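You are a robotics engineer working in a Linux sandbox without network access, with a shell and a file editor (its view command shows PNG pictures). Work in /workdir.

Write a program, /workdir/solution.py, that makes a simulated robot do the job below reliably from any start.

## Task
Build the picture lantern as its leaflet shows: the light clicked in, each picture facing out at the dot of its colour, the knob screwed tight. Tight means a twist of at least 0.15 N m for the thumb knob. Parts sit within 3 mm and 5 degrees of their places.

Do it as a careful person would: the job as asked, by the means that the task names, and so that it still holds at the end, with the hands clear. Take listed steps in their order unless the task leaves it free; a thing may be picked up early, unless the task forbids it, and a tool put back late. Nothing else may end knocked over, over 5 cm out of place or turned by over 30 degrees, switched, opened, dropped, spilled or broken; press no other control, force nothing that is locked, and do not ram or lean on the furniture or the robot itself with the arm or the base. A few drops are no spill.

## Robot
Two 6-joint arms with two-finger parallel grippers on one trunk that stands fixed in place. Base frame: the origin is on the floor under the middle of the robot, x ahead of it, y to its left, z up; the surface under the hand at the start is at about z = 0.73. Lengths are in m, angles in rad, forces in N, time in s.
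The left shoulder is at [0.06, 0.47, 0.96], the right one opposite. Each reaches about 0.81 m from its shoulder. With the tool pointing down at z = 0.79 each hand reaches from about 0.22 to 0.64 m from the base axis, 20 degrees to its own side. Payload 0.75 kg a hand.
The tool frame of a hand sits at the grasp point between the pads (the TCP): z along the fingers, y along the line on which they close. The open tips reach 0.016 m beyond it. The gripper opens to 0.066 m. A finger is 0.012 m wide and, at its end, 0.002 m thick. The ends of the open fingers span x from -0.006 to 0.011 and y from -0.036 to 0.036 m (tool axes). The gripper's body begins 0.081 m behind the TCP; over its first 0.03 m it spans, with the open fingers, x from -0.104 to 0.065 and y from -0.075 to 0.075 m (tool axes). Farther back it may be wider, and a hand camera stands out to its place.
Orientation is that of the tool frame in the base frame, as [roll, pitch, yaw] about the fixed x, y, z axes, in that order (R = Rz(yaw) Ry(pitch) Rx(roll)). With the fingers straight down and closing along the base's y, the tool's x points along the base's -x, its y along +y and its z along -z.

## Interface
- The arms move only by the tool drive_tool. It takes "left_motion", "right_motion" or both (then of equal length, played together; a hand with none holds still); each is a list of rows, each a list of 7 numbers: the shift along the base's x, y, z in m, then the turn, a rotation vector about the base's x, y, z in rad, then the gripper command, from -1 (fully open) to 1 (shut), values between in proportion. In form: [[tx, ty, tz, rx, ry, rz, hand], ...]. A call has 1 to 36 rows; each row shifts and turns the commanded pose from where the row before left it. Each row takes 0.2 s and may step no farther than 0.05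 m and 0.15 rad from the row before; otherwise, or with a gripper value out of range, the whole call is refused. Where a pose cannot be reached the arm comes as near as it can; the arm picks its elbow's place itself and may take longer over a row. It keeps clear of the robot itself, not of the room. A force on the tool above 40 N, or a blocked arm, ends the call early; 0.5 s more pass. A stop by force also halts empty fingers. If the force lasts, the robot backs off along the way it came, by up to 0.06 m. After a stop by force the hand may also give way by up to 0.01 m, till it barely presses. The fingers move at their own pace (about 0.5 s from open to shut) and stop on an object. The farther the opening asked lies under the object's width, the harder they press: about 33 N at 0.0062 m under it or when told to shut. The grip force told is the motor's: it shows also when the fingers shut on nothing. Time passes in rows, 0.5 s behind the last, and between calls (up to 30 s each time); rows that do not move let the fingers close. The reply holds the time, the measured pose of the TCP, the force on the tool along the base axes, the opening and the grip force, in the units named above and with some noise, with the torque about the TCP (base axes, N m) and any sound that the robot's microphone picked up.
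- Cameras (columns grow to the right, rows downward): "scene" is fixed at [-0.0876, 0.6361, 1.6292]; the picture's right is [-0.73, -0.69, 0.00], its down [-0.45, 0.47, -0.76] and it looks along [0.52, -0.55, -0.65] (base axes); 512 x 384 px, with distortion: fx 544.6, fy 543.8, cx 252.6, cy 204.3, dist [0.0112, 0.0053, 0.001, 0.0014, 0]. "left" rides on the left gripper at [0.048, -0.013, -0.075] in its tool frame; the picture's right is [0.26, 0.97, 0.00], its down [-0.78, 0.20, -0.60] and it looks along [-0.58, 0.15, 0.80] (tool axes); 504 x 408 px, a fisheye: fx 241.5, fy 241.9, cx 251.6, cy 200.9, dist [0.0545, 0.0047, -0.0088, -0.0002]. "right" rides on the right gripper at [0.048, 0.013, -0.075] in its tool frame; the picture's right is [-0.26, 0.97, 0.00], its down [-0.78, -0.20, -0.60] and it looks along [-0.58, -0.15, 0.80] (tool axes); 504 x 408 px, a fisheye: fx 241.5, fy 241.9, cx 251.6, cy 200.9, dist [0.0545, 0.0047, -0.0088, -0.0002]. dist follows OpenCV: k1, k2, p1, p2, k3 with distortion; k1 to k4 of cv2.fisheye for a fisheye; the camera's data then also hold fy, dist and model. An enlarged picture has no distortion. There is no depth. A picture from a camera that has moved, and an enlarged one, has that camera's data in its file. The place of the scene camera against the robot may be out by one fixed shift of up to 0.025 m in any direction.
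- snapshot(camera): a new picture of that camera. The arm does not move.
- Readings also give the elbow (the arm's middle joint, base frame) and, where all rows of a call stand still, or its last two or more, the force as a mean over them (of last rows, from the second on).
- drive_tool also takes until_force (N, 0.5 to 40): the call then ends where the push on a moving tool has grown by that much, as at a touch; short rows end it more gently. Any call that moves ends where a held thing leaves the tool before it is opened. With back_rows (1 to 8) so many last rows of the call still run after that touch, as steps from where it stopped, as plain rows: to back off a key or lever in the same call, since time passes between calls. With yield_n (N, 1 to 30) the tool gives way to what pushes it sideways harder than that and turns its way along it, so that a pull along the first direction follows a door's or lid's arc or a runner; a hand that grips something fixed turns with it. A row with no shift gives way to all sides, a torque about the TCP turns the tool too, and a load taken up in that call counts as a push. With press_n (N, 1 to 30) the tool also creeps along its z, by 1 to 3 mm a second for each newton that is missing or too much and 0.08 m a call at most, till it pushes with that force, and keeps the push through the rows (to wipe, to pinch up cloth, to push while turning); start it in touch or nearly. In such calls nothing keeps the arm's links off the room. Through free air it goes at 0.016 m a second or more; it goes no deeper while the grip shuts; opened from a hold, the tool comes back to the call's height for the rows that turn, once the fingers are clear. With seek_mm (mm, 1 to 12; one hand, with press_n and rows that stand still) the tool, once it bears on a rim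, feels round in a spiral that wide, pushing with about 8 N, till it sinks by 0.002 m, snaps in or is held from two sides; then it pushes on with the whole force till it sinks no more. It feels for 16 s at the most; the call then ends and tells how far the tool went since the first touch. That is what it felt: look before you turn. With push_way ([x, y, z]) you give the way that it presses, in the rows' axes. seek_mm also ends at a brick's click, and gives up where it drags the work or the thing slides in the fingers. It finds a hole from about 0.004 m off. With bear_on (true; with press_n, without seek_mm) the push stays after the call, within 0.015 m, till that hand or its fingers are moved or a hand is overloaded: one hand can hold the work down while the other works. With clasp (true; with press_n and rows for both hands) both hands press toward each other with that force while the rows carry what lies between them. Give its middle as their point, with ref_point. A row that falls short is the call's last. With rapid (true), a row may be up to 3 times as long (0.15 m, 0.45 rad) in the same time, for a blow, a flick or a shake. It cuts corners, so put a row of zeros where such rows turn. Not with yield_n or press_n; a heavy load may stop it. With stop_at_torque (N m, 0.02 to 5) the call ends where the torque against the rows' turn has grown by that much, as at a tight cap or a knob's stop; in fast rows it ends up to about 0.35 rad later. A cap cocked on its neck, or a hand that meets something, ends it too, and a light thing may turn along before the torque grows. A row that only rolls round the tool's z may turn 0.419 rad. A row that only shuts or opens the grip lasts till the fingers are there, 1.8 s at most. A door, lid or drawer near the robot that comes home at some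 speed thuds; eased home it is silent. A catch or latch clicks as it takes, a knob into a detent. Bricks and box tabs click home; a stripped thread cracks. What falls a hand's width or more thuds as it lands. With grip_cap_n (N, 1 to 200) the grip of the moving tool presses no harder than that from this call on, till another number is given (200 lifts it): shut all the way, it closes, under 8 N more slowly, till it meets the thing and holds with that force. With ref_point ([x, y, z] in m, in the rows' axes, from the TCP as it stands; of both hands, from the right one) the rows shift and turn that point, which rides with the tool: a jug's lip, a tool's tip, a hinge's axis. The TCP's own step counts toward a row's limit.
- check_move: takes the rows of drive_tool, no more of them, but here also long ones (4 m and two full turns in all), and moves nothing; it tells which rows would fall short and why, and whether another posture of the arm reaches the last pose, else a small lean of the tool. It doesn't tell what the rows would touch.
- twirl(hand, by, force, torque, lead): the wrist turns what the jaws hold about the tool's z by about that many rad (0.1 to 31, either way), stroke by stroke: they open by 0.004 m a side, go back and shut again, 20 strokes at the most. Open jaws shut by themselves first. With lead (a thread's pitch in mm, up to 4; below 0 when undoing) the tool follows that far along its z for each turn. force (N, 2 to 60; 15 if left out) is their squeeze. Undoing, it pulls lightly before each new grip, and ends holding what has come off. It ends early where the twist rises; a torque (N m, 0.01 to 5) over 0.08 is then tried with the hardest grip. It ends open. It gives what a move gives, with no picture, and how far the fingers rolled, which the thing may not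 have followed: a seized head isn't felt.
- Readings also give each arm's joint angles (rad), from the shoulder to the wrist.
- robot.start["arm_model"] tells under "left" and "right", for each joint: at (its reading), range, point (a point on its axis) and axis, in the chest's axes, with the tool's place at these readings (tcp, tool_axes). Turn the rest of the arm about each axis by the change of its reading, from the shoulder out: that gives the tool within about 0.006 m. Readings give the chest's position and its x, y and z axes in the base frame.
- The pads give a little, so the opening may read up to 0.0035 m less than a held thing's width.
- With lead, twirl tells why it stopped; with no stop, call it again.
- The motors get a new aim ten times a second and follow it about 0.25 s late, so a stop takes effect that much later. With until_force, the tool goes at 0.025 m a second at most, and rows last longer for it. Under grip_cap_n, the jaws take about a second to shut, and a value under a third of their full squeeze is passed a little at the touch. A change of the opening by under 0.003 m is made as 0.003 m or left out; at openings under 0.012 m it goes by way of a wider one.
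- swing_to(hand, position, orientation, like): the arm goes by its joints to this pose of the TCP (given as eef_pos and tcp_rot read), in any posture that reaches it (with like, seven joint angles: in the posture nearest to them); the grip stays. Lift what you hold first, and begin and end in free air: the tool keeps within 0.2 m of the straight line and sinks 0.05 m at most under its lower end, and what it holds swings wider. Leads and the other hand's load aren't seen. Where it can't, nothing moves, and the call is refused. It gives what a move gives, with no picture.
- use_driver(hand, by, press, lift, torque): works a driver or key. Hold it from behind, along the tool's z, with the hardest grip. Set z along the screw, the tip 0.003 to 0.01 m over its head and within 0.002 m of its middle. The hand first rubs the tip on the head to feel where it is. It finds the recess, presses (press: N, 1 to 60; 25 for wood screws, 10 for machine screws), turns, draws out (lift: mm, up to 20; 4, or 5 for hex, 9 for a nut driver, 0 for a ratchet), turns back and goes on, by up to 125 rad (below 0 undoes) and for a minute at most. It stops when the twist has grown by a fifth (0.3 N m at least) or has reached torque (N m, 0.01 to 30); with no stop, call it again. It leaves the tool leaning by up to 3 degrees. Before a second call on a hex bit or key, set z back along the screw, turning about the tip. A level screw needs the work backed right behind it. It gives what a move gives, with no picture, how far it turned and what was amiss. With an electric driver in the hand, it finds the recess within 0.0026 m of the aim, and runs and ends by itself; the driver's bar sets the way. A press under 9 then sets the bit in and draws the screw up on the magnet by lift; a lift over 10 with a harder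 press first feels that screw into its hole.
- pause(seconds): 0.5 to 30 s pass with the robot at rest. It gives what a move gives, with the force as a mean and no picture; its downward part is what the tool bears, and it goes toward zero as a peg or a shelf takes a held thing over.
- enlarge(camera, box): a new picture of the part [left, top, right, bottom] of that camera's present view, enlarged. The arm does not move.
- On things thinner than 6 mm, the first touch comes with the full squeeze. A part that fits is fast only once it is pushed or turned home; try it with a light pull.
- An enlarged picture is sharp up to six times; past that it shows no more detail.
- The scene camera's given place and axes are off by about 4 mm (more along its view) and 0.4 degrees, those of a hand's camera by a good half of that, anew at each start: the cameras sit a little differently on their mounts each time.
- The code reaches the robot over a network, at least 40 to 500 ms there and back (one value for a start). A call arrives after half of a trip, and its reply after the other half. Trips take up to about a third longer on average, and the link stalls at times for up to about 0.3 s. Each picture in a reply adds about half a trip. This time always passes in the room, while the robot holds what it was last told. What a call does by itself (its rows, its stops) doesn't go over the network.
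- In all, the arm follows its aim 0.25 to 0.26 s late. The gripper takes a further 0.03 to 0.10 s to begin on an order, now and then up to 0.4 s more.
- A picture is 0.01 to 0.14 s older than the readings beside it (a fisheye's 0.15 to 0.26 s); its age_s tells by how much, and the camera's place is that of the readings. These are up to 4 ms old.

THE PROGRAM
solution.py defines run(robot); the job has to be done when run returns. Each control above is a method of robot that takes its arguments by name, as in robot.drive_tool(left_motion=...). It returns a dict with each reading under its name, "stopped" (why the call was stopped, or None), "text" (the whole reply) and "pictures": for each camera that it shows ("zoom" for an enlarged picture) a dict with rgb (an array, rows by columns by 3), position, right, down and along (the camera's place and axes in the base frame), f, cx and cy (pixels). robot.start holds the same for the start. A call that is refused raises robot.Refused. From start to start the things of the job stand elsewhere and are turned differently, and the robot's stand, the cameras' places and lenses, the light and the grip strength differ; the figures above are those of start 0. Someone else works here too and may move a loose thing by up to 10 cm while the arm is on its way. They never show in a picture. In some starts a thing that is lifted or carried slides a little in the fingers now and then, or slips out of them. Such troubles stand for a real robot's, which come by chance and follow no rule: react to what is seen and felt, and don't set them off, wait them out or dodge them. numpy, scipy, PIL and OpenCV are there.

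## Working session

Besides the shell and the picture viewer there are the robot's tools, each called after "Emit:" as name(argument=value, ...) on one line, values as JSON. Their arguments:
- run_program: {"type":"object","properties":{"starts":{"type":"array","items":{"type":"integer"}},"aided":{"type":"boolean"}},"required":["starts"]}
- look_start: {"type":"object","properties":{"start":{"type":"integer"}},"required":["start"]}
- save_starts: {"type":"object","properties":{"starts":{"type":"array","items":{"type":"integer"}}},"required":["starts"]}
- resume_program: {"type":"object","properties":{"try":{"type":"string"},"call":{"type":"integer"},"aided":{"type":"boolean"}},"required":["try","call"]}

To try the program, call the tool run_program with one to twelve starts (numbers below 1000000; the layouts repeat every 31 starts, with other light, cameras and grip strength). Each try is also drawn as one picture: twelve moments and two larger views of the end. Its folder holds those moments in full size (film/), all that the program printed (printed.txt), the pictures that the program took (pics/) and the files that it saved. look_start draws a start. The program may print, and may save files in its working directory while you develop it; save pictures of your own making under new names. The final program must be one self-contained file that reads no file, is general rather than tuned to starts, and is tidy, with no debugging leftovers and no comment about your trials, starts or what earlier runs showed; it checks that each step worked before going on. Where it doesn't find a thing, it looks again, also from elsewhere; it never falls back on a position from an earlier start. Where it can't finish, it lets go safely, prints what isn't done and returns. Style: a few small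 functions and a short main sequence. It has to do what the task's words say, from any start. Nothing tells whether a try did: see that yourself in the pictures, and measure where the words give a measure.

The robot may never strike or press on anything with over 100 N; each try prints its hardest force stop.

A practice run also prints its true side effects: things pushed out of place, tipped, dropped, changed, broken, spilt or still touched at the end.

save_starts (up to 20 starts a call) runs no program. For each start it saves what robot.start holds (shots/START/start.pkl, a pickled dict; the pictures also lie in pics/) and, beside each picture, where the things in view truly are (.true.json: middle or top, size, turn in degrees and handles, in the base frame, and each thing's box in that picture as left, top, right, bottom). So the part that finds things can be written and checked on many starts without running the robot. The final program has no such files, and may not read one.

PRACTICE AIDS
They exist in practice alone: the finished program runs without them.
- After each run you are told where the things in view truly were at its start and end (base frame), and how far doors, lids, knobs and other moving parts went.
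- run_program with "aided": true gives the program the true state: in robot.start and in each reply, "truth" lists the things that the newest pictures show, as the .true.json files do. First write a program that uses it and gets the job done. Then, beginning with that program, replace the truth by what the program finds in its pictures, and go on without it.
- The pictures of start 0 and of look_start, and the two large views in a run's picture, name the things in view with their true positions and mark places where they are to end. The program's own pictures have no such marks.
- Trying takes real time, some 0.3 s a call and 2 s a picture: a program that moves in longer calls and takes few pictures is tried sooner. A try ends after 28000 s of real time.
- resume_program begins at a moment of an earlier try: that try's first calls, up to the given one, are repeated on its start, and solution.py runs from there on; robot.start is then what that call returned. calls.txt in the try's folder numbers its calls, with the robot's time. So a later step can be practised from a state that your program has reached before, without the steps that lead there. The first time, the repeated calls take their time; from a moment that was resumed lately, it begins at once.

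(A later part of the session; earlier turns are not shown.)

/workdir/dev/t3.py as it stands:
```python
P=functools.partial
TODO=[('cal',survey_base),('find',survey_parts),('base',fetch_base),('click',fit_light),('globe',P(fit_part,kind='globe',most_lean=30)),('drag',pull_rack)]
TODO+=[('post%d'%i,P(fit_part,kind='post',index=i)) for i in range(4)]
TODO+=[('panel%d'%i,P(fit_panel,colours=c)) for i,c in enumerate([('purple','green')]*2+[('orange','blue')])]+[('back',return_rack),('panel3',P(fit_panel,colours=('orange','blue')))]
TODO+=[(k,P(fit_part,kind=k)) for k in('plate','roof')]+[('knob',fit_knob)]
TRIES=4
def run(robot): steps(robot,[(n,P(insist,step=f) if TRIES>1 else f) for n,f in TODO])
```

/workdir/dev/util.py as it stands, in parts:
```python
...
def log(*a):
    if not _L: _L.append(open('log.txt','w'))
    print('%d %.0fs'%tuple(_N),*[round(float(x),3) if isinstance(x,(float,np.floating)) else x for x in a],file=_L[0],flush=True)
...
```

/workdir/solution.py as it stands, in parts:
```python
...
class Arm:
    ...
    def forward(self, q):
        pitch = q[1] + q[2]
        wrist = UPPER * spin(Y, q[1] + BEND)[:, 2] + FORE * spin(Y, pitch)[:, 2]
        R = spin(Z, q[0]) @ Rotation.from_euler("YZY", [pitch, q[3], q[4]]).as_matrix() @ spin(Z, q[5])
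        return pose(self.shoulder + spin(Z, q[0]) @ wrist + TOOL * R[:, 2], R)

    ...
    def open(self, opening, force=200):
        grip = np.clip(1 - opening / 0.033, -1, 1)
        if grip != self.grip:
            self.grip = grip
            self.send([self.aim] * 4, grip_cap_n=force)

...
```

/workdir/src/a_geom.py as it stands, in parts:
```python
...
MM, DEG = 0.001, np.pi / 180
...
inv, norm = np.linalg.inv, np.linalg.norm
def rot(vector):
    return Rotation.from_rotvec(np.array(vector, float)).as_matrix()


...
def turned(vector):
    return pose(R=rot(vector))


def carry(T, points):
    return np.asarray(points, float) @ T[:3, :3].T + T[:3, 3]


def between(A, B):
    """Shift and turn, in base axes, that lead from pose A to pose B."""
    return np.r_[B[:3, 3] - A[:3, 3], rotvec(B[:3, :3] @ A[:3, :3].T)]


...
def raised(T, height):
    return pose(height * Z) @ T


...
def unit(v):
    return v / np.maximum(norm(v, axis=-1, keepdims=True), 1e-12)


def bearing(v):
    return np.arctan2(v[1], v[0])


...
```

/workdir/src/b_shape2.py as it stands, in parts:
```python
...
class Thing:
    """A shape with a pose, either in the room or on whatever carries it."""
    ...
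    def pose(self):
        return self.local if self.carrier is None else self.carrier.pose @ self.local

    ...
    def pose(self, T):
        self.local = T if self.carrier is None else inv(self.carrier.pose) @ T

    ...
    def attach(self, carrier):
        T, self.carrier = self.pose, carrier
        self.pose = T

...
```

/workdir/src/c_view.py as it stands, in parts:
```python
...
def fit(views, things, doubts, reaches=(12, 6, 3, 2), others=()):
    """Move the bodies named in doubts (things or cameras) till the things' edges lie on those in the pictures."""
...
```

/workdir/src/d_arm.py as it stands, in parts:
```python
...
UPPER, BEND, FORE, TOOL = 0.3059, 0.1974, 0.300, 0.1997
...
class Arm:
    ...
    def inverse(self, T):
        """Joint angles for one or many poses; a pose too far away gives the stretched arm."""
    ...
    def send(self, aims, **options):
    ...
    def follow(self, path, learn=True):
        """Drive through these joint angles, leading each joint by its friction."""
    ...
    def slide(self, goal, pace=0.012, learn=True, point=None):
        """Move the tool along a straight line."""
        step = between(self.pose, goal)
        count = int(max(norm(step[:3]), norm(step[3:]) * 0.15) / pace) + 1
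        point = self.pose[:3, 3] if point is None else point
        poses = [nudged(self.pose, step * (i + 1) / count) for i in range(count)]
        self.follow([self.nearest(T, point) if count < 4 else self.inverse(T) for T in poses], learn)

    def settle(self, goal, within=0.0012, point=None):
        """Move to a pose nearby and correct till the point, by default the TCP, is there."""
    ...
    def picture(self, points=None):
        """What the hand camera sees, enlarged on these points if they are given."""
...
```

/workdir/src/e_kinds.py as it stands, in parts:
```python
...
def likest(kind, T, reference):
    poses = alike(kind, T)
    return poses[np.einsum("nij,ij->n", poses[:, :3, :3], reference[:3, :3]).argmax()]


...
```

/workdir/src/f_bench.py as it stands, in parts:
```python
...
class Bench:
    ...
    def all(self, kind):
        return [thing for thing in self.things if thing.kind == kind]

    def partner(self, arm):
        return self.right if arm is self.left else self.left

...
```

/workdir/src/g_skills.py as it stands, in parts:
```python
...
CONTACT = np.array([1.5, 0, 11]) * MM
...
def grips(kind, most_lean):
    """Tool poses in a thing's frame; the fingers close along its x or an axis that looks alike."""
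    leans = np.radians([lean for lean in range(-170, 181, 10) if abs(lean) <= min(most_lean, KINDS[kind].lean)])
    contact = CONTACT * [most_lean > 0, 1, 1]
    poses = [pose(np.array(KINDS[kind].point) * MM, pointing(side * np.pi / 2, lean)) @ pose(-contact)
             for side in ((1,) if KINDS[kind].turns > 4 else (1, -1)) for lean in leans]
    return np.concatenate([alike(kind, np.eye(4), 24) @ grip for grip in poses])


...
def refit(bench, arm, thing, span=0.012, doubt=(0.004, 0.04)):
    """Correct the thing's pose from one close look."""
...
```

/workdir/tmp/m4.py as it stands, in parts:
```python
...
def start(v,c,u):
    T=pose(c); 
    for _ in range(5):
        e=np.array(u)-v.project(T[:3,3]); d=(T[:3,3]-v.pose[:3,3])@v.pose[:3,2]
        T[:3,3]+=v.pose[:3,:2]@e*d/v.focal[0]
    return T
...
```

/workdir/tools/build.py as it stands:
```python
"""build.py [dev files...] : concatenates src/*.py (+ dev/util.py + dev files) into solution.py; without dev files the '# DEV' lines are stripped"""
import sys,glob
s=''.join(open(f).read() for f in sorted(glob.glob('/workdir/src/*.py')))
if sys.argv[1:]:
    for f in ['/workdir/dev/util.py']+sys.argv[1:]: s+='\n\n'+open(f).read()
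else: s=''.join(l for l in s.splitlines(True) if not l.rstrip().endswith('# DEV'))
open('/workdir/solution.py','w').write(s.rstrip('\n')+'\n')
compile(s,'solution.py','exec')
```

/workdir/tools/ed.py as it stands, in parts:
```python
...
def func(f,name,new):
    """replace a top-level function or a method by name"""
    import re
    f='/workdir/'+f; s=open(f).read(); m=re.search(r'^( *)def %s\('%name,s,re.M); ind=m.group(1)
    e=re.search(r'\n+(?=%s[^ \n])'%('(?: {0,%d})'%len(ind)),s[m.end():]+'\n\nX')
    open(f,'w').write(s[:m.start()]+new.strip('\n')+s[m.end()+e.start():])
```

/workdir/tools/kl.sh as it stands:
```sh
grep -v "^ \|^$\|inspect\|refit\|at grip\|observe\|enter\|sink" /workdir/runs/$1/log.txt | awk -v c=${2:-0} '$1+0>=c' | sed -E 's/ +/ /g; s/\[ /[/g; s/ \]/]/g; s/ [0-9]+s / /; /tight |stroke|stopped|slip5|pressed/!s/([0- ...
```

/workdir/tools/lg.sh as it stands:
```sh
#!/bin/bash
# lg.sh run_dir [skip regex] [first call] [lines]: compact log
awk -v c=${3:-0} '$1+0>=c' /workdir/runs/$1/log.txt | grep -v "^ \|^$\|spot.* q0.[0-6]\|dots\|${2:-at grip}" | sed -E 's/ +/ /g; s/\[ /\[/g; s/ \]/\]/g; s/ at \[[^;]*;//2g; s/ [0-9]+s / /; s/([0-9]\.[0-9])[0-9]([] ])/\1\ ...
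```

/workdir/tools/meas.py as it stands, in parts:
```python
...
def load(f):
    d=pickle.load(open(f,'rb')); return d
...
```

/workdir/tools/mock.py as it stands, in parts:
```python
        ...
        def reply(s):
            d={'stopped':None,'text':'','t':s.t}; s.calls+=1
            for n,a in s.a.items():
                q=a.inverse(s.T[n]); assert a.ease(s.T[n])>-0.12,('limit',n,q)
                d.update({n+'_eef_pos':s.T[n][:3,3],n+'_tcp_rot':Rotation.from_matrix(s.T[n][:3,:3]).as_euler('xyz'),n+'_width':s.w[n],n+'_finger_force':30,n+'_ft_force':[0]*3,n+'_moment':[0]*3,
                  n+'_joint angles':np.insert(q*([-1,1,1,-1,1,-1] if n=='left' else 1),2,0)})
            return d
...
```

Emit:
resume_program(try="019_start15", call=470)

```text
start 15: the program ran to its end; ended at 1435 s after 332 calls; force stops 0; side effects: none; picture: runs/031_start15/film.png
truly, at the start (base frame, m): lantern base middle [0.59, 0.029, 0.743], turned -82.0 degrees; corner post middle [0.501, 0.371, 0.79], turned -95.0 degrees; corner post middle [0.496, 0.311, 0.79], turned -95.0 degrees; corner post middle [0.491, 0.252, 0.79], turned -95.0 degrees; corner post middle [0.487, 0.192, 0.79], turned -95.0 degrees; blue picture panel middle [0.641, 0.33, 0.779], turned -95.0 degrees; orange picture panel middle [0.569, 0.336, 0.779], turned -95.0 degrees; green picture panel middle [0.559, 0.216, 0.779], turned -95.0 degrees; purple picture panel middle [0.631, 0.21, 0.779], turned -95.0 degrees; light globe middle [0.423, -0.035, 0.751], turned 161.0 degrees; ceiling plate middle [0.556, -0.176, 0.772], turned 141.0 degrees; lantern roof middle [0.611, -0.362, 0.764], turned -149.0 degrees; light module middle [0.49, -0.335, 0.752], turned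 180.0 degrees; thumb knob middle [0.422, -0.235, 0.739], turned 12.0 degrees; lantern roof board middle [0.56, -0.245, 0.738], turned -90.0 degrees; lantern wall board middle [0.564, 0.276, 0.738], turned -95.0 degrees
truly, at the end (base frame, m): lantern base middle [0.299, 0.031, 0.743], turned -82.0 degrees; corner post middle [0.351, -0.008, 0.799], turned -172.0 degrees; corner post middle [0.26, -0.021, 0.799], turned -172.0 degrees; corner post middle [0.247, 0.07, 0.799], turned -172.0 degrees; corner post middle [0.338, 0.083, 0.799], turned -172.0 degrees; blue picture panel middle [0.601, 0.374, 0.779], turned -100.0 degrees; orange picture panel middle [0.53, 0.387, 0.779], turned -100.0 degrees; green picture panel middle [0.509, 0.269, 0.779], turned -100.0 degrees; purple picture panel middle [0.581, 0.256, 0.779], turned -100.0 degrees; light globe middle [0.299, 0.031, 0.791], turned 123.0 degrees; ceiling plate middle [0.299, 0.031, 0.871], turned -172.0 degrees; lantern roof middle [0.299, 0.031, 0.871], turned 7.0 degrees; light module middle [0.299, 0.031, 0.761], turned -134.0 degrees; thumb knob middle [0.299, 0.031, 0.901], turned 82.0 degrees; lantern wall board middle [0.519, 0.328, 0.738], turned -100.0 degrees; lantern roof board middle [0.56, -0.245, 0.738], turned -90.0 degrees
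resume (1.0, -19, '019_start15', 'post3')
done
```

```bash
cd /workdir && bash tools/kl.sh 031_start15 608 | grep -v "sank\| at \[" | cut -c1-170; grep -i "twist\|heard\|sound" runs/031_start15/printed.txt runs/031_start15/calls.txt | head
```

```text
613 on stud [2.1 -1.1 7.1 4.6 13.0 8.5]
613 CHECKPOINT knob 613
625 open h 0.7 7.1 base yaw 9.0 roof on base [0.6 -0.0 124.7 8.5 -0.3 61.0]
636 stroke 5.174 0.06 24 23.8 7.0 [-2.8 -3.85 50.68]
644 open h 0.7 5.6 base yaw 9.0 roof on base [-1.2 -0.1 124.7 7.3 -0.2 -0.5]
652 stroke 5.127 0.08 27 25.7 7.5 [-0.69 1.98 50.]
662 open h 0.7 4.5 base yaw 9.0 roof on base [0.4 -0.7 124.7 8.2 -0.1 -3.3]
670 STOPPED stopped in row 36 (right hand): the torque grew by the amount asked; the commanded pose is now the measured one
670 stopped 4.885 -0.04 -11 22.2 8.5
676 open h 0.9 3.8 base yaw 9.0 roof on base [0.8 0.3 124.6 6.3 -0.9 -8.6]
684 slip5 43 0.05 58 25.7 7.6
685 slip5 95 0.04 57 25.7 7.6
686 slip5 146 0.07 55 25.7 7.5
687 slip5 193 0.07 58 25.7 7.4
688 slip5 240 0.09 61 25.7 7.1
689 slip5 294 0.07 58 25.7 7.1
690 slipped h 0.8 3.8 base yaw 9.0 roof on base [-0.2 1.0 124.6 5.4 -0.5 -16.4]
696 open h 0.9 3.8 base yaw 9.0 roof on base [-0.2 0.1 124.6 7.6 -0.5 -12.8]
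704 pressed -0.08 41 26.9 32.0
724 tight 6:0.06/54 24:0.08/57 42:0.05/59 64:0.05/57 85:0.05/56 107:0.03/54 127:0.08/54 146:0.08/55 159:0.10/62 185:0.06/56
724 tight 199:0.08/62 227:0.09/54 241:0.05/59 262:0.07/59 277:0.09/63 302:0.10/59 317:0.07/63 339:0.09/62 364:0.06/57 376:0.07/65
725 tightened h 0.8 3.7 base yaw 9.0 roof on base [-1.3 0.2 124.7 5.6 -0.3 -15.4]
732 open h 0.9 3.7 base yaw 9.0 roof on base [-1.1 0.3 124.6 6.1 -0.5 -14.1]
740 pressed 0.07 56 25.0 32.5
758 tight 11:0.05/64 34:0.10/62 56:0.07/60 74:0.14/62 93:0.11/62 119:0.12/57 135:0.10/60 154:0.16/62 169:0.18/67 194:0.21/62
758 tight 209:0.29/66 232:0.25/64 243:0.29/72 272:0.26/63 284:0.31/71 304:0.28/71 333:0.28/63 349:0.38/67
759 tightened h 0.8 4.0 base yaw 9.0 roof on base [-0.5 -0.1 125.1 8.8 -5.5 -92.3]
768 open h 0.8 3.8 base yaw 8.9 roof on base [0.1 -0.2 124.6 7.1 -0.6 -18.0]
778 pressed 0.01 61 25.4 32.2
798 tight 11:0.22/70 29:0.21/71 52:0.21/69 73:0.25/67 91:0.22/70 109:0.22/71 138:0.23/63 150:0.30/71 169:0.28/72 191:0.30/69
798 tight 212:0.34/68 236:0.34/64 251:0.33/69 274:0.32/67 289:0.33/72 318:0.28/63 336:0.34/65 355:0.32/66 375:0.37/66 392:0.33/68
799 tightened h 0.8 3.9 base yaw 8.9 roof on base [0.2 -0.0 125.3 10.1 -10.7 -80.3]
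801 end h 0.9 3.8 base yaw 8.9 roof on base [-0.6 -0.2 124.8 6.3 -0.6 -14.0]
802 CHECKPOINT exp 802
```

```bash
cd /workdir && awk '$1+0>=613' runs/031_start15/log.txt | grep "sank\| at \[" | sed -E 's/ +/ /g; s/ at \[[^;]*;//' | cut -c1-110 | head -30; python3 - <<'E'
import numpy as np,sys
sys.path.insert(0,'/workdir')
S={}; exec(open('/workdir/solution.py').read(),S)
import pickle,os
st=pickle.load(open('/workdir/shots/15/start.pkl','rb'))
class R: start=st
a=S['Arm'](R,'right')
D=np.array([[float(x) for x in l.split()[1:]] for l in open('/workdir/runs/031_start15/moves.txt') if l.startswith('right')])
for d in D:
    if 628<=d[0]<=638 or 647<=d[0]<=653 or 665<=d[0]<=671 or 736<=d[0]<=742 or d[0]==758: print(int(d[0]),'aim z %.1f read z %.1f'%(a.forward(d[1:7])[2,3]*1e3,a.forward(d[7:13])[2,3]*1e3),'xy',(a.forward(d[7:13])[:2,3]*1e3).round(1),'q6 %.2f'%d[12],'w %.1f'%(d[-2]*1e3),d[-1])
E
```

```text
613 1070s observe [612, 613] knob q0.89 base q0.94 at [293.9 31.7 733.6] tilt 0.2 yaw 9.1; post q0.92 at [332.
616 1081s sank [ 0.01 -0.49 -0.2 ]
624 1098s refit [624] roof q0.86 [ 2.12 0.82 0.12 9.62 7.81 54.24]
631 1108s at [-0.02 0.14 -1.43] 0.08 -11 65.5 0.0
637 1130s sank [-2.91 -0.01 1.39]
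643 1144s refit [643] roof q0.88 [ -1.65 -0.55 0.17 -0.57 -0.33 -61.14]
647 1150s at [ 0.07 -0.31 0.11] -0.08 -18 65.9 0.1
653 1175s sank [-2.08 2.26 1.76]
661 1192s refit [661] roof q0.85 [ 1.73 -0.09 -0.22 2.14 2.23 -3.66]
666 1199s at [ 0.3 -0.62 0.5 ] -0.05 -14 65.9 0.1
671 1220s sank [-0.38 -0.18 0.83]
675 1230s refit [675] roof q0.93 [-0.95 -1.2 -0.26 -2.8 -7.77 -4.04]
680 1237s at [-0.05 -0.08 1.07] 0.01 56 65.9 0.0
691 1259s sank [ 0.4 -0.41 -0.01]
695 1264s refit [695] roof q0.90 [-0.76 -0.44 0.2 -2.18 0.94 -4.73]
701 1272s at [0.6 1.2 3.66] -0.04 41 65.5 0.0
726 1314s sank [-0. -0.98 0.01]
731 1322s refit [731] roof q0.90 [-1.02 0.08 -0.18 -0.2 -0.64 -1.21]
737 1330s at [-0.15 0.33 -1.57] 0.06 56 65.9 0.1
760 1369s sank [ 2.36 -1.69 1.48]
767 1378s refit [767] roof q0.90 [ 1.14 -0.12 0.15 1.71 0.48 -4.96]
775 1389s at [0.7 1.26 0.15] 0.05 67 65.5 0.0
628 aim z 934.9 read z 916.0 xy [299.3  35.9] q6 -2.59 w 65.5 0.0
629 aim z 914.6 read z 909.0 xy [299.8  34.6] q6 -2.59 w 65.5 0.0
630 aim z 914.6 read z 906.7 xy [300.3  35. ] q6 -2.59 w 65.5 0.0
631 aim z 933.1 read z 909.0 xy [300.2  36.5] q6 -2.59 w 65.5 0.0
632 aim z 933.1 read z 912.9 xy [301.  38.] q6 -2.59 w 26.5 7.1
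633 aim z 933.1 read z 913.0 xy [301.   37.9] q6 -2.59 w 26.5 6.9
634 aim z 916.8 read z 909.3 xy [302.  39.] q6 -2.59 w 25.7 4.1
635 aim z 916.8 read z 906.9 xy [302.3  40.9] q6 2.58 w 23.8 7.0
636 aim z 916.8 read z 906.9 xy [302.2  40.6] q6 2.58 w 23.8 7.0
637 aim z 916.8 read z 908.3 xy [299.3  40.6] q6 2.59 w 65.9 0.1
638 aim z 937.3 read z 913.4 xy [302.1  44.1] q6 2.56 w 65.9 0.0
647 aim z 931.2 read z 910.7 xy [298.6  35.5] q6 -2.54 w 65.9 0.1
648 aim z 931.2 read z 910.6 xy [297.4  33.2] q6 -2.55 w 26.1 8.8
649 aim z 931.2 read z 911.0 xy [297.6  33.3] q6 -2.55 w 26.1 8.3
650 aim z 911.4 read z 909.5 xy [297.6  34.6] q6 -2.55 w 26.1 7.9
651 aim z 911.4 read z 906.3 xy [299.8  33.9] q6 2.57 w 25.7 7.1
652 aim z 911.4 read z 906.3 xy [299.6  33.8] q6 2.57 w 25.7 7.5
653 aim z 911.4 read z 908.1 xy [297.5  36.1] q6 2.58 w 65.9 0.0
665 aim z 935.4 read z 914.2 xy [300.   36.7] q6 -2.56 w 65.9 0.1
666 aim z 931.5 read z 910.9 xy [300.7  35. ] q6 -2.57 w 65.9 0.1
667 aim z 931.5 read z 911.5 xy [301.2  33.8] q6 -2.57 w 26.9 7.6
668 aim z 931.5 read z 911.6 xy [301.3  33.8] q6 -2.57 w 26.9 7.3
669 aim z 912.0 read z 910.5 xy [301.8  34.2] q6 -2.57 w 26.9 7.3
670 aim z 912.0 read z 907.5 xy [298.6  35.7] q6 2.31 w 22.2 8.5
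671 aim z 924.3 read z 908.3 xy [298.2  35.5] q6 2.31 w 65.9 0.2
736 aim z 932.6 read z 908.4 xy [296.7  34.2] q6 -0.98 w 65.9 0.1
737 aim z 932.7 read z 908.6 xy [297.1  34.7] q6 -0.97 w 65.9 0.1
738 aim z 932.7 read z 908.7 xy [297.9  34. ] q6 -0.97 w 25.4 31.9
739 aim z 932.7 read z 908.8 xy [297.9  33.9] q6 -0.97 w 25.4 31.8
740 aim z 890.5 read z 905.8 xy [298.   33.2] q6 -0.97 w 25.0 32.5
741 aim z 890.5 read z 905.8 xy [297.9  33.1] q6 -0.96 w 25.0 31.9
742 aim z 890.5 read z 905.7 xy [297.9  33.1] q6 -0.94 w 25.0 32.0
758 aim z 890.5 read z 906.1 xy [297.9  31.9] q6 -0.62 w 25.0 31.7
```

```bash
cd /workdir && python3 - <<'E'
import pickle,cv2,numpy as np
ims=[]
for n in (690,725,759,799,801):
    d=pickle.load(open('runs/031_start15/v/%04d.pkl'%n,'rb')); im=cv2.imdecode(d['png'],1); 
    h,w=im.shape[:2]; hsv=im.astype(int); m=(hsv[...,2]-hsv[...,0]>70)&(hsv[...,1]-hsv[...,0]>50); m[int(h*.45):]=0
    ys,xs=np.nonzero(m); cx,cy=int(np.median(xs)),int(np.median(ys)); print(im.shape,cx,cy)
    im=cv2.copyMakeBorder(im,60,60,60,60,cv2.BORDER_CONSTANT)
    ims.append(cv2.resize(im[cy:cy+120,cx+10:cx+110],None,fx=3,fy=3,interpolation=cv2.INTER_CUBIC))
cv2.imwrite('tmp/a.png',np.hstack(ims))
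E
```

```text
(504, 504, 3) 270 151
(504, 504, 3) 264 151
(504, 504, 3) 265 151
(504, 504, 3) 266 152
(504, 504, 3) 272 152
```

View /workdir/tmp/a.png

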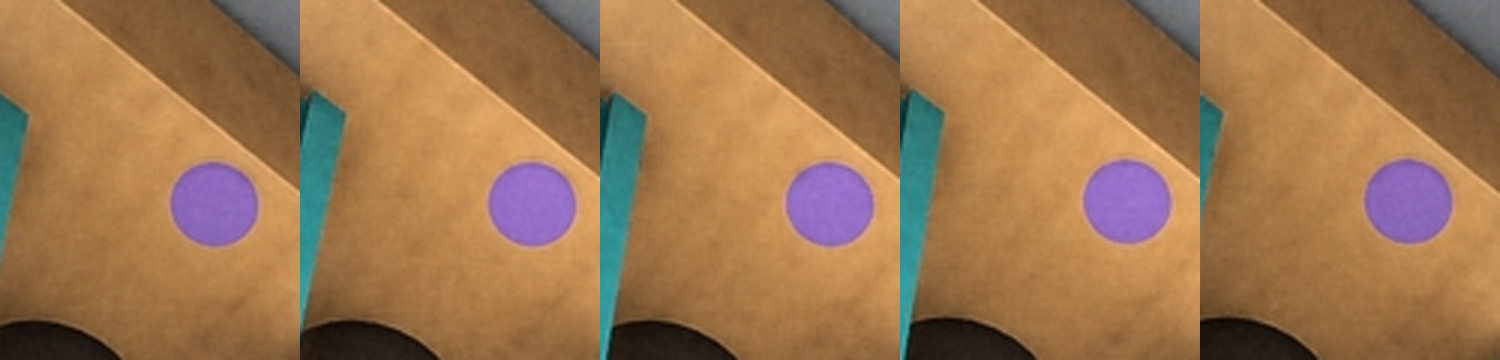

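```bash
cd /workdir && python3 - <<'E'
import pickle,cv2,numpy as np
ims=[cv2.imdecode(pickle.load(open('runs/031_start15/v/%04d.pkl'%n,'rb'))['png'],1) for n in (725,759,801)]
cv2.imwrite('tmp/a.png',np.hstack(ims))
E
```

```text
(no output)
```

View /workdir/tmp/a.png

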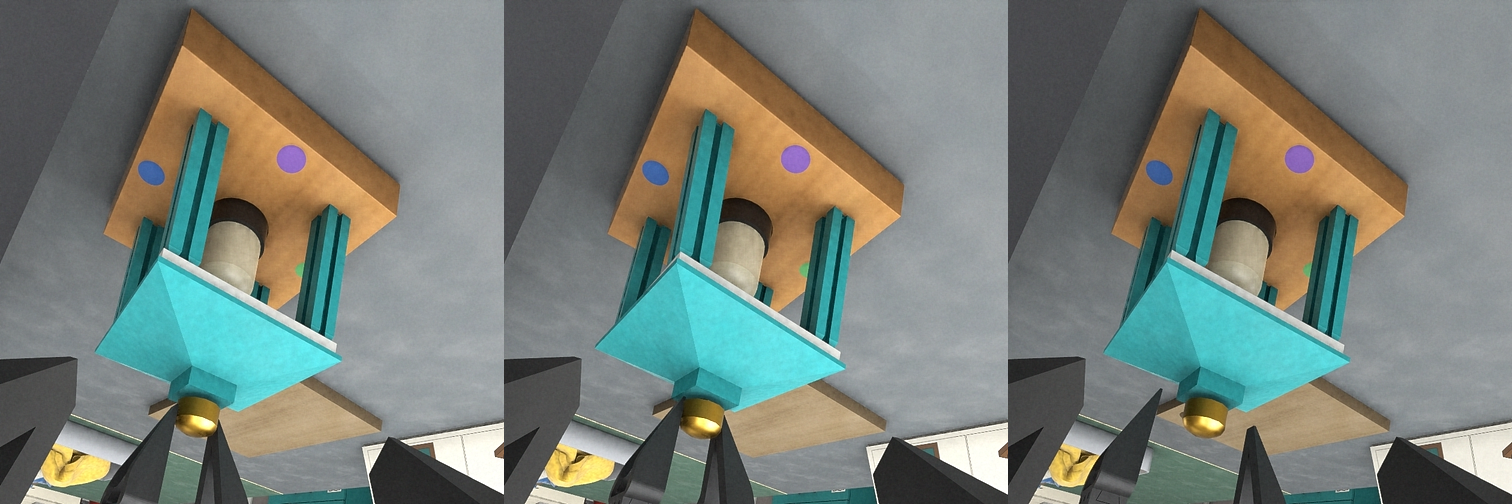

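```bash
cd /workdir && python3 - <<'E'
import pickle,cv2,numpy as np
ims=[cv2.resize(cv2.imdecode(pickle.load(open('runs/031_start15/v/%04d.pkl'%n,'rb'))['png'],1)[355:450,150:250][::-1,::-1],None,fx=3.6,fy=3.6,interpolation=cv2.INTER_CUBIC) for n in (690,725,759,801)]
cv2.imwrite('tmp/a.png',(255*(np.hstack(ims)/255)**0.7).astype(np.uint8))
E
```

```text
(no output)
```

View /workdir/tmp/a.png

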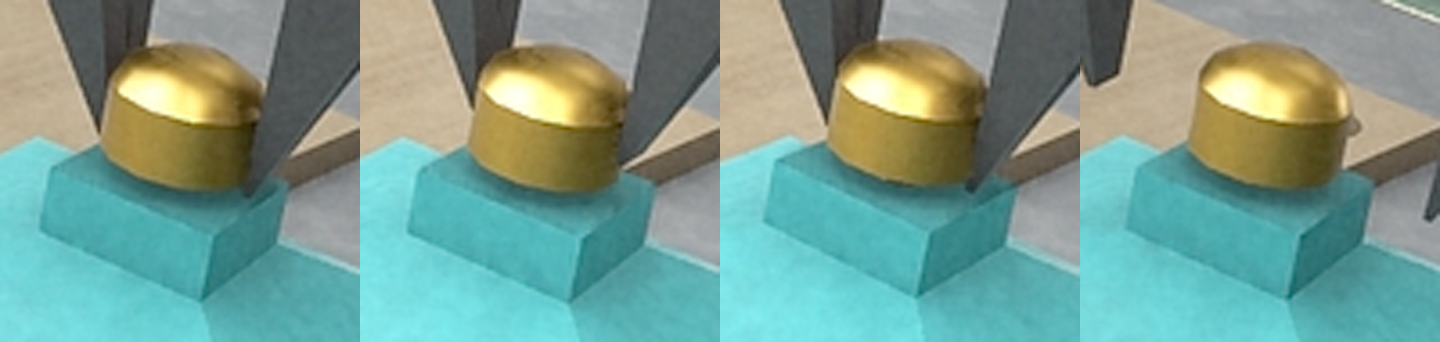

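```bash
cd /workdir && python3 - <<'E'
import sys; sys.path.insert(0,'tools'); from ed import *
func('src/d_arm.py','roll','''
    def roll(self, angle, point, **options):
        """Turn the hand, by the wrist alone, about a point between the fingers."""
        wrist, axis = pose(-TOOL * Z), unit(carry(inv(self.pose), point) + TOOL * Z)
        angles = np.r_[np.linspace(0, angle, int(abs(angle) / 0.14) + 2)[1:], angle]
        self.send([self.aim @ wrist @ turned(part * axis) @ inv(wrist) for part in angles], **options)

    def relax(self):
        """Stop leading the joints, so that the hand pushes nowhere."""
        self.way = np.zeros(6)
        self.follow([self.q], learn=False)
''')
sub('src/g_skills.py',"    contact = CONTACT * [most_lean > 0, 1, 1]\n","")
sub('src/g_skills.py',"@ pose(-contact)","@ pose(-CONTACT)")
open('dev/t5.py','w').write('''
PADS=np.array([4,0,15])*MM
def exp_knob(bench):
    arm,place,mouth=bench.knob; knob=arm.held; roof,=bench.all('roof'); w=bench.partner(arm)
    lag=lambda:round(float(arm.inverse(arm.aim)[5]-arm.inverse(arm.read)[5])*1e3)
    M=lambda:(arm.reply[arm.name+'_moment'][2],lag(),round(arm.width*1e3,1),arm.reply[arm.name+'_finger_force'])
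    mid=lambda:carry(arm.pose,PADS)
    def look(tag):
        far=w.picture(np.r_[knob.corners,bench.base.corners]); far.blockers.append(arm.hand); far.pose=bench.mismatch@far.pose
        b=Thing('base',bench.base.pose); r=Thing('roof',roof.pose); k=Thing('knob',knob.pose); O=[t for t in bench.things if t.kind in('post','panel')]+[b,r,k]
        fit([far],[b],{b:(0.003,0.03)},(20,12,6,3,2),O); fit([far],[r],{r:(0.003,0.03)},(20,12,6,3,2),O); L=[]
        for h in (0,3,6,9):
            k.pose=r.pose@pose((34+h)*MM*Z); fit([far],[k],{k:(0.0005,0.0005,0.003,.005,.005,.005)},(6,3,2),O); L.append((round(k.quality,2),round((inv(r.pose)@k.pose)[2,3]*1e3-34,1)))
        log(tag,'h',*max(L),'base',b.pose[:2,3]*1e3,bearing(b.pose[:3,0])/DEG,'roof on base',between(np.eye(4),likest('roof',inv(b.pose)@r.pose,np.eye(4)))*1e3)
        return max(L)[1]*MM
    def regrip(force,start=-2.6):
        T=arm.pose; arm.open(0.066); arm.settle(raised(T,0.012),0.003); arm.roll(start-arm.q[5],mid())
        roof.attach(None); knob.attach(roof); knob.local=pose(0.036*Z); arm.held=None; refit(bench,arm,roof,0.006); h=look('open')
        G=likest('knob',roof.pose,arm.pose@turned(np.pi*X))@pose((0.034+0.0075+0.8*h)*Z,rot(np.pi*X)@rot(-PADS[0]/(TOOL+PADS[2])*Y))@pose(-PADS)
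        arm.settle(raised(G,0.004),0.002,mid()); arm.settle(G,0.001,mid()); arm.relax(); e=between(G,arm.pose)[:3]*1e3; arm.open(0,force); arm.send([arm.aim]*3)
        log('gripped',e,*M(),carry(inv(roof.pose),mid())*1e3); return h
    def steps(tag,n,d,T=9):
        q=arm.q[5]; L=[]
        for k in range(n):
            arm.roll(d,mid()); m=M(); L.append('%d:%.2f/%d'%((arm.q[5]-q)*1e3,*m[:2]))
            if 'heard' in arm.reply['text']: log(arm.reply['text'].split('heard')[1])
            if m[0]>T: break
        for i in range(0,len(L),10): log('tight ',tag,*L[i:i+10])
        log('stroke end',*M(),carry(inv(roof.pose),mid())*1e3); look('after')
    arm.roll(2.6-arm.q[5],knob.middle); log('stroke0',*M(),knob.local[:3,3]*1e3)
    for k in range(10):
        h=regrip(8); q=arm.q[5]
        try: arm.roll(2.6-q,mid(),stop_at_torque=0.1); log('stroke',arm.q[5]-q,*M(),carry(inv(roof.pose),mid())*1e3)
        except Failure:
            log('stopped',arm.q[5]-q,*M(),carry(inv(roof.pose),mid())*1e3); look('after')
            if h<0.002: break
    regrip(5,-1.0); steps('5N',10,0.04)
    regrip(8,-1.0); steps('8N',10,0.04)
    regrip(14,-1.0); steps('14N',10,0.04,0.45)
    regrip(200,-1.0); steps('hard',20,0.02,0.55)
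    arm.open(0.066); look('end'); arm.slide(raised(arm.pose,0.05))
TODO=[t for t in TODO if not t[0].startswith(('panel','back'))]+[('exp',exp_knob)]
TRIES=1
''')
E
python3 tools/build.py dev/t3.py dev/t5.py && python3 tools/mock.py 15 2>&1 | tail -5
```

```text
start 15: done
   calls 541 pics 171 t 1015 cpu 6
```

Emit:
resume_program(try="019_start15", call=470)

```text
start 15: the program ran to its end; ended at 880 s after 25 calls; force stops 0; side effects: none; picture: runs/032_start15/film.png
truly, at the start (base frame, m): lantern base middle [0.59, 0.029, 0.743], turned -82.0 degrees; corner post middle [0.501, 0.371, 0.79], turned -95.0 degrees; corner post middle [0.496, 0.311, 0.79], turned -95.0 degrees; corner post middle [0.491, 0.252, 0.79], turned -95.0 degrees; corner post middle [0.487, 0.192, 0.79], turned -95.0 degrees; blue picture panel middle [0.641, 0.33, 0.779], turned -95.0 degrees; orange picture panel middle [0.569, 0.336, 0.779], turned -95.0 degrees; green picture panel middle [0.559, 0.216, 0.779], turned -95.0 degrees; purple picture panel middle [0.631, 0.21, 0.779], turned -95.0 degrees; light globe middle [0.423, -0.035, 0.751], turned 161.0 degrees; ceiling plate middle [0.556, -0.176, 0.772], turned 141.0 degrees; lantern roof middle [0.611, -0.362, 0.764], turned -149.0 degrees; light module middle [0.49, -0.335, 0.752], turned 180.0 degrees; thumb knob middle [0.422, -0.235, 0.739], turned 12.0 degrees; lantern roof board middle [0.56, -0.245, 0.738], turned -90.0 degrees; lantern wall board middle [0.564, 0.276, 0.738], turned -95.0 degrees
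truly, at the end (base frame, m): lantern base middle [0.299, 0.031, 0.743], turned -82.0 degrees; corner post middle [0.351, -0.008, 0.799], turned -173.0 degrees; corner post middle [0.26, -0.021, 0.799], turned -171.0 degrees; corner post middle [0.247, 0.07, 0.799], turned -172.0 degrees; corner post middle [0.338, 0.083, 0.799], turned -172.0 degrees; blue picture panel middle [0.601, 0.374, 0.779], turned -100.0 degrees; orange picture panel middle [0.53, 0.387, 0.779], turned -100.0 degrees; green picture panel middle [0.509, 0.269, 0.779], turned -100.0 degrees; purple picture panel middle [0.581, 0.256, 0.779], turned -100.0 degrees; light globe middle [0.299, 0.03, 0.791], turned 123.0 degrees; ceiling plate middle [0.56, -0.176, 0.772], turned 141.0 degrees; lantern roof middle [0.611, -0.362, 0.764], turned -149.0 degrees; light module middle [0.299, 0.031, 0.761], turned -134.0 degrees; thumb knob middle [0.422, -0.235, 0.739], turned 12.0 degrees; lantern roof board middle [0.56, -0.245, 0.738], turned -90.0 degrees; lantern wall board middle [0.519, 0.328, 0.738], turned -100.0 degrees
resume (1.0, -19, '019_start15', 'post3')
FAILED in plate Failure('stopped in row 5 (right hand): the held thing left the tool; the commanded pose is now the measured one')
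```

```bash
cd /workdir && bash tools/lg.sh 032_start15 "zzz" 478 | cut -c1-190; tail -8 runs/032_start15/moves.txt | cut -d' ' -f1,2,15-; tail -12 runs/032_start15/calls.txt; ls runs/032_start15/o | tail -3
```

```text
478 inspect [473, 478] plate q0.8 at [548.6 -175.4 746.6] tilt 0.3 yaw 51.7;
478 plan plate right 0.312 10.114 10.651
482 refit [482] plate q0.8 at [548.8 -176.1 748.7] tilt 0.3 yaw 51.6; [0.2 -0.6 2.1 -3.4 4.8 -0.4]
484 refit [484] plate q0.7 at [549. -176. 749.] tilt 0.2 yaw 51.7; [0.1 0.0 0.2 1.2 -2.3 0.6]
486 at grip [0.6 0.9 -0.5 -2.4 -0.7 0.3]
487 shut 23.0 32.6 [1.3 1.1 -0.3 -2.4 -0.7 0.3]
490 refit [490] plate q0.8 at [552.2 -174.1 792.7] tilt 0.9 yaw 51.5; [0.5 0.5 0.2 1.1 -1.3 0.6]
494 refit [494] base q0.9 at [289.8 31.4 729.1] tilt 0.3 yaw 8.5; [-1. 0.3 -1.5 -13.2 2.8 -4.0]
495 STOPPED stopped in row 5 (right hand): the held thing left the tool; the commanded pose is now the measured one
495 Traceback (most recent call last):
right 486 -6.7 -3.5 1.5 -0.01 0.06 -0.06 0.048 0.0
right 487 -6.4 -4.0 1.5 0.06 0.0 0.02 0.023 32.6
right 488 0.9 0.7 -3.1 0.05 -0.01 -0.03 0.023 32.2
right 489 8.0 4.5 -2.7 -0.04 0.0 0.03 0.023 31.4
left 491 1.7 -0.4 -0.3 0.04 0.01 -0.04 0.0659 0.0
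left 492 -4.2 2.5 -0.1 0.08 0.07 -0.02 0.0659 0.1
left 493 -3.4 1.7 0.9 0.07 0.07 -0.02 0.0659 0.2
right 495 -6.5 -3.2 -1.3 0.03 -0.05 -0.01 0.0 25.3
484 858.9 s snapshot
485 860.7 s drive_tool
486 862.0 s drive_tool
487 864.0 s drive_tool
488 866.1 s drive_tool
489 867.6 s drive_tool
490 868.0 s snapshot
491 870.2 s drive_tool
492 874.8 s drive_tool
493 876.5 s drive_tool
494 877.0 s enlarge
495 879.5 s drive_tool
0490_refit_plate_4.png
0494_refit_base_5.pkl
0494_refit_base_5.png
```

```bash
cd /workdir && python3 - <<'E'
import sys; sys.path.insert(0,'tools'); from ed import *
sub('dev/t5.py',"TRIES=1\n","")
sub('dev/t3.py',"if TRIES>1 else f","if TRIES>1 and n!='exp' else f")
E
python3 tools/build.py dev/t3.py dev/t5.py
```

```text
(no output)
```

Emit:
resume_program(try="019_start15", call=470)

```text
start 15: the program ran to its end; ended at 1321 s after 275 calls; force stops 0; side effects: none; picture: runs/033_start15/film.png
truly, at the start (base frame, m): lantern base middle [0.59, 0.029, 0.743], turned -82.0 degrees; corner post middle [0.501, 0.371, 0.79], turned -95.0 degrees; corner post middle [0.496, 0.311, 0.79], turned -95.0 degrees; corner post middle [0.491, 0.252, 0.79], turned -95.0 degrees; corner post middle [0.487, 0.192, 0.79], turned -95.0 degrees; blue picture panel middle [0.641, 0.33, 0.779], turned -95.0 degrees; orange picture panel middle [0.569, 0.336, 0.779], turned -95.0 degrees; green picture panel middle [0.559, 0.216, 0.779], turned -95.0 degrees; purple picture panel middle [0.631, 0.21, 0.779], turned -95.0 degrees; light globe middle [0.423, -0.035, 0.751], turned 161.0 degrees; ceiling plate middle [0.556, -0.176, 0.772], turned 141.0 degrees; lantern roof middle [0.611, -0.362, 0.764], turned -149.0 degrees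; light module middle [0.49, -0.335, 0.752], turned 180.0 degrees; thumb knob middle [0.422, -0.235, 0.739], turned 12.0 degrees; lantern roof board middle [0.56, -0.245, 0.738], turned -90.0 degrees; lantern wall board middle [0.564, 0.276, 0.738], turned -95.0 degrees
truly, at the end (base frame, m): lantern base middle [0.302, 0.031, 0.743], turned -80.0 degrees; corner post middle [0.355, -0.006, 0.799], turned -170.0 degrees; corner post middle [0.271, 0.02, 0.765], turned -178.0 degrees; corner post middle [0.34, 0.085, 0.799], turned -170.0 degrees; blue picture panel middle [0.601, 0.374, 0.779], turned -100.0 degrees; orange picture panel middle [0.53, 0.387, 0.779], turned -100.0 degrees; green picture panel middle [0.509, 0.269, 0.779], turned -100.0 degrees; purple picture panel middle [0.581, 0.256, 0.779], turned -100.0 degrees; light globe middle [0.303, 0.031, 0.791], turned 140.0 degrees; ceiling plate middle [0.184, -0.068, 0.767], turned 160.0 degrees; lantern roof middle [0.198, 0.016, 0.774], turned 4.0 degrees; light module middle [0.302, 0.031, 0.761], turned -133.0 degrees; thumb knob middle [0.422, -0.235, 0.739], turned 12.0 degrees; lantern wall board middle [0.519, 0.328, 0.738], turned -100.0 degrees; lantern roof board middle [0.56, -0.245, 0.738], turned -90.0 degrees
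resume (1.0, -19, '019_start15', 'post3')
trying again: lost sight of the roof
trying again: lost sight of the roof
trying again: can't find the roof
FAILED in roof Failure("can't find the roof")
```

```bash
cd /workdir && bash tools/kl.sh 033_start15 471 | grep -v "align\|plan\|shut\|seated\|rubbed" | cut -c1-170
```

```text
523 released [0.0 0.2 1.3 2.7 -1.7 2.9]
523 CHECKPOINT plate 523
556 RETRY lost sight of the roof
583 RETRY lost sight of the roof
598 spot [598] roof q0.5 at [199.6 6.5 741.3] tilt 10.3 yaw 1.8; 0.1 1.0 True
612 spot [612] roof q0.9 at [192.6 11.3 758.2] tilt 9.9 yaw 3.9; 0.5 1.0 True
616 spot [616] roof q0.9 at [192.9 10.8 754.4] tilt 10.2 yaw 4.2; 0.4 0.9 True
617 spot [617] roof q0.2 at [221.4 61.5 742.6] tilt 1.3 yaw 80.9; 0.5 0.6 True
624 spot [624] roof q0.1 at [254.8 -13.9 738.6] tilt 1.1 yaw 37.4; 0.4 0.5 True
636 spot [636] roof q0.8 at [191.8 14.7 754.7] tilt 9.3 yaw 3.9; 0.4 0.8 True
646 spot [646] roof q0.9 at [192.3 13.6 757.7] tilt 8.2 yaw 3.3; 0.5 0.9 True
647 spot [647] roof q0.3 at [156.3 -71.5 722.4] tilt 9.9 yaw 47.9; 0.2 0.7 True
663 spot [663] roof q0.8 at [186.7 11.2 756.] tilt 7.7 yaw -2.0; 0.1 0.8 True
666 RETRY can't find the roof
678 spot [678] roof q0.5 at [196.8 8.3 744.7] tilt 11.0 yaw 1.6; 0.1 1.0 True
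691 spot [691] roof q0.9 at [192.5 11.5 758.] tilt 9.8 yaw 4.0; 0.5 1.0 True
695 spot [695] roof q0.9 at [192.8 11.3 755.2] tilt 9.9 yaw 4.0; 0.4 0.9 True
702 spot [702] roof q0.4 at [194.2 1.8 723.5] tilt 0.4 yaw 54.3; 0.0 0.8 True
714 spot [714] roof q0.8 at [191.5 13.4 755.3] tilt 8.6 yaw 4.6; 0.4 0.8 True
724 spot [724] roof q0.9 at [191.8 13.7 757.9] tilt 8.0 yaw 3.3; 0.5 0.9 True
725 spot [725] roof q0.2 at [203.6 -52.7 705.2] tilt 13.1 yaw 7.9; 0.5 0.8 True
735 spot [735] roof q0.4 at [726.8 -119.9 782.4] tilt 8.1 yaw 5.2; 0.9 0.2 True
742 spot [742] roof q0.6 at [274.2 31.4 712.6] tilt 0.6 yaw 9.9; 0.0 0.0 True
745 Traceback (most recent call last):
```

```bash
cd /workdir && bash tools/lg.sh 033_start15 "zzz" 524 28 | sed -E 's/ post q[0-9.]+//g' | cut -c1-190; ls runs/033_start15/o | grep "^05[45]"; grep "^right 5[45]" runs/033_start15/moves.txt | cut -d' ' -f1,2,15-
```

```text
530 inspect [527, 530] roof q0.9 at [603.7 -361. 745.6] tilt 0.3 yaw 31.3;
530 plan roof right 0.225 0.348 0.138
534 refit [534] roof q0.9 at [604. -361.6 748.1] tilt 0.4 yaw 31.2; [0.2 -0.6 2.4 0.8 4.2 -2.0]
536 refit [536] roof q0.9 at [604.2 -361.8 748.] tilt 0.6 yaw 31.2; [0.2 -0.1 -0.1 -1.5 2.3 0.3]
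538 at grip [-0.5 -0.6 0.1 -5.2 0.9 -8.5]
539 shut 30.8 31.8 [-1.2 -0.8 -0.2 -3.9 2.8 -8.5]
542 refit [542] roof q0.9 at [607.6 -360.5 791.6] tilt 0.5 yaw 31.2; [0.7 0.1 -0.2 4.0 -1.3 2.1]
545 refit [545] base q0.8 at [290.5 30.1 729.5] tilt 0.4 yaw 8.6; [-3.0 0.2 -2.0 -6.2 5.6 -0.5]
548 refit [548] roof q0.8 at [316.7 18.5 904.8] tilt 2.8 yaw -173.9; [1.4 0.3 -3.3 19.0 -33.7 -8.6]
550 obs roof q0.8 at [316.1 18.9 903.1] tilt 4.3 yaw -173.5; base q0.6 plate q-0.0 mis [3.9 1.5 2.5] [(0.89)]
553 obs roof q0.9 at [288. 32.6 898.3] tilt 0.8 yaw -171.5; base q0.5 post q-0.0 plate q-0.0 mis [4.7 1.5 2.6] [(0.9)]
553 align [0.7 -6.5 0.2 8.1 -12.0 35.4] change [-2.6 -2.4 -1.6 5.6 -14.5 22.9]
556 obs roof q0.9 at [276.2 27.5 890.7] tilt 1.1 yaw -172.6; base q0.4 post q-0.0 plate q-0.0 mis [5.2 1.0 2.3] [(0.91)]
556 RETRY lost sight of the roof
560 refit [560] base q0.7 at [294.5 30.1 729.9] tilt 1.2 yaw 10.4; [0.9 -1.7 -5.0 -22.6 7.8 38.3]
562 refit [562] roof q0.8 at [291.7 32.9 917.1] tilt 1.2 yaw -171.7; [-0.0 0.1 0. 4.0 0.5 -1.2]
564 obs roof q0.9 at [291.6 33. 917.1] tilt 1.0 yaw -171.5; base q0.7 post q-0.0 plate q-0.0 mis [4.3 1.2 2.2] [(0.92)]
567 obs roof q0.9 at [296.2 36.1 897.4] tilt 0.4 yaw -169.7; base q0.7 post q-0.0 plate q-0.0 mis [4.3 1.6 2.8] [(0.9)]
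567 align [1.1 -2.8 2.9 -9.8 -0.5 -3.0] change [-0.6 0.4 0.2 0.2 -4.1 -1.4]
567 enter 14.992 [1.1 -2.8 -9.8 -0.5]
568 enter 10.909 [-0.2 -1.2 -1.0 4.5]
569 enter 6.287 [0.9 0.8 12.2 -3.5]
570 enter 5.417 [-1.1 -1.7 1.5 4.5]
571 enter -2.925 [0.3 0.7 13.1 -3.7]
572 enter -2.939 [0.0 0.6 12.2 -3.6]
574 sink [-0.2 -0.4 18.6 -5.3 6.5 1.9]
575 sink [0.8 0.2 9.4 -1.6 2.4 4.2]
576 sink [0.4 -0.3 -2.4 -7.6 6.5 2.7]
0542_refit_roof_16.pkl
0542_refit_roof_16.png
0545_refit_base_17.pkl
0545_refit_base_17.png
0548_refit_roof_18.pkl
0548_refit_roof_18.png
0550_observe_roof_19.pkl
0550_observe_roof_19.png
0553_observe_roof_20.pkl
0553_observe_roof_20.png
0556_observe_roof_21.pkl
0556_observe_roof_21.png
right 540 0.0 1.1 -3.8 0.04 -0.03 0.03 0.0308 31.7
right 541 10.0 1.9 -2.5 0.05 0.01 -0.02 0.0308 31.7
right 546 3.6 6.7 -0.6 0.06 0.03 -0.02 0.0308 31.9
right 547 8.3 7.6 3.0 -0.03 -0.02 -0.11 0.0308 32.0
right 551 -0.3 -9.2 -0.2 0.03 -0.13 0.03 0.0308 32.3
right 554 4.9 10.7 0.6 -0.03 0.01 0.04 0.0308 31.7
right 558 -4.3 -11.0 -3.5 0.01 -0.1 0.01 0.0308 32.0
```

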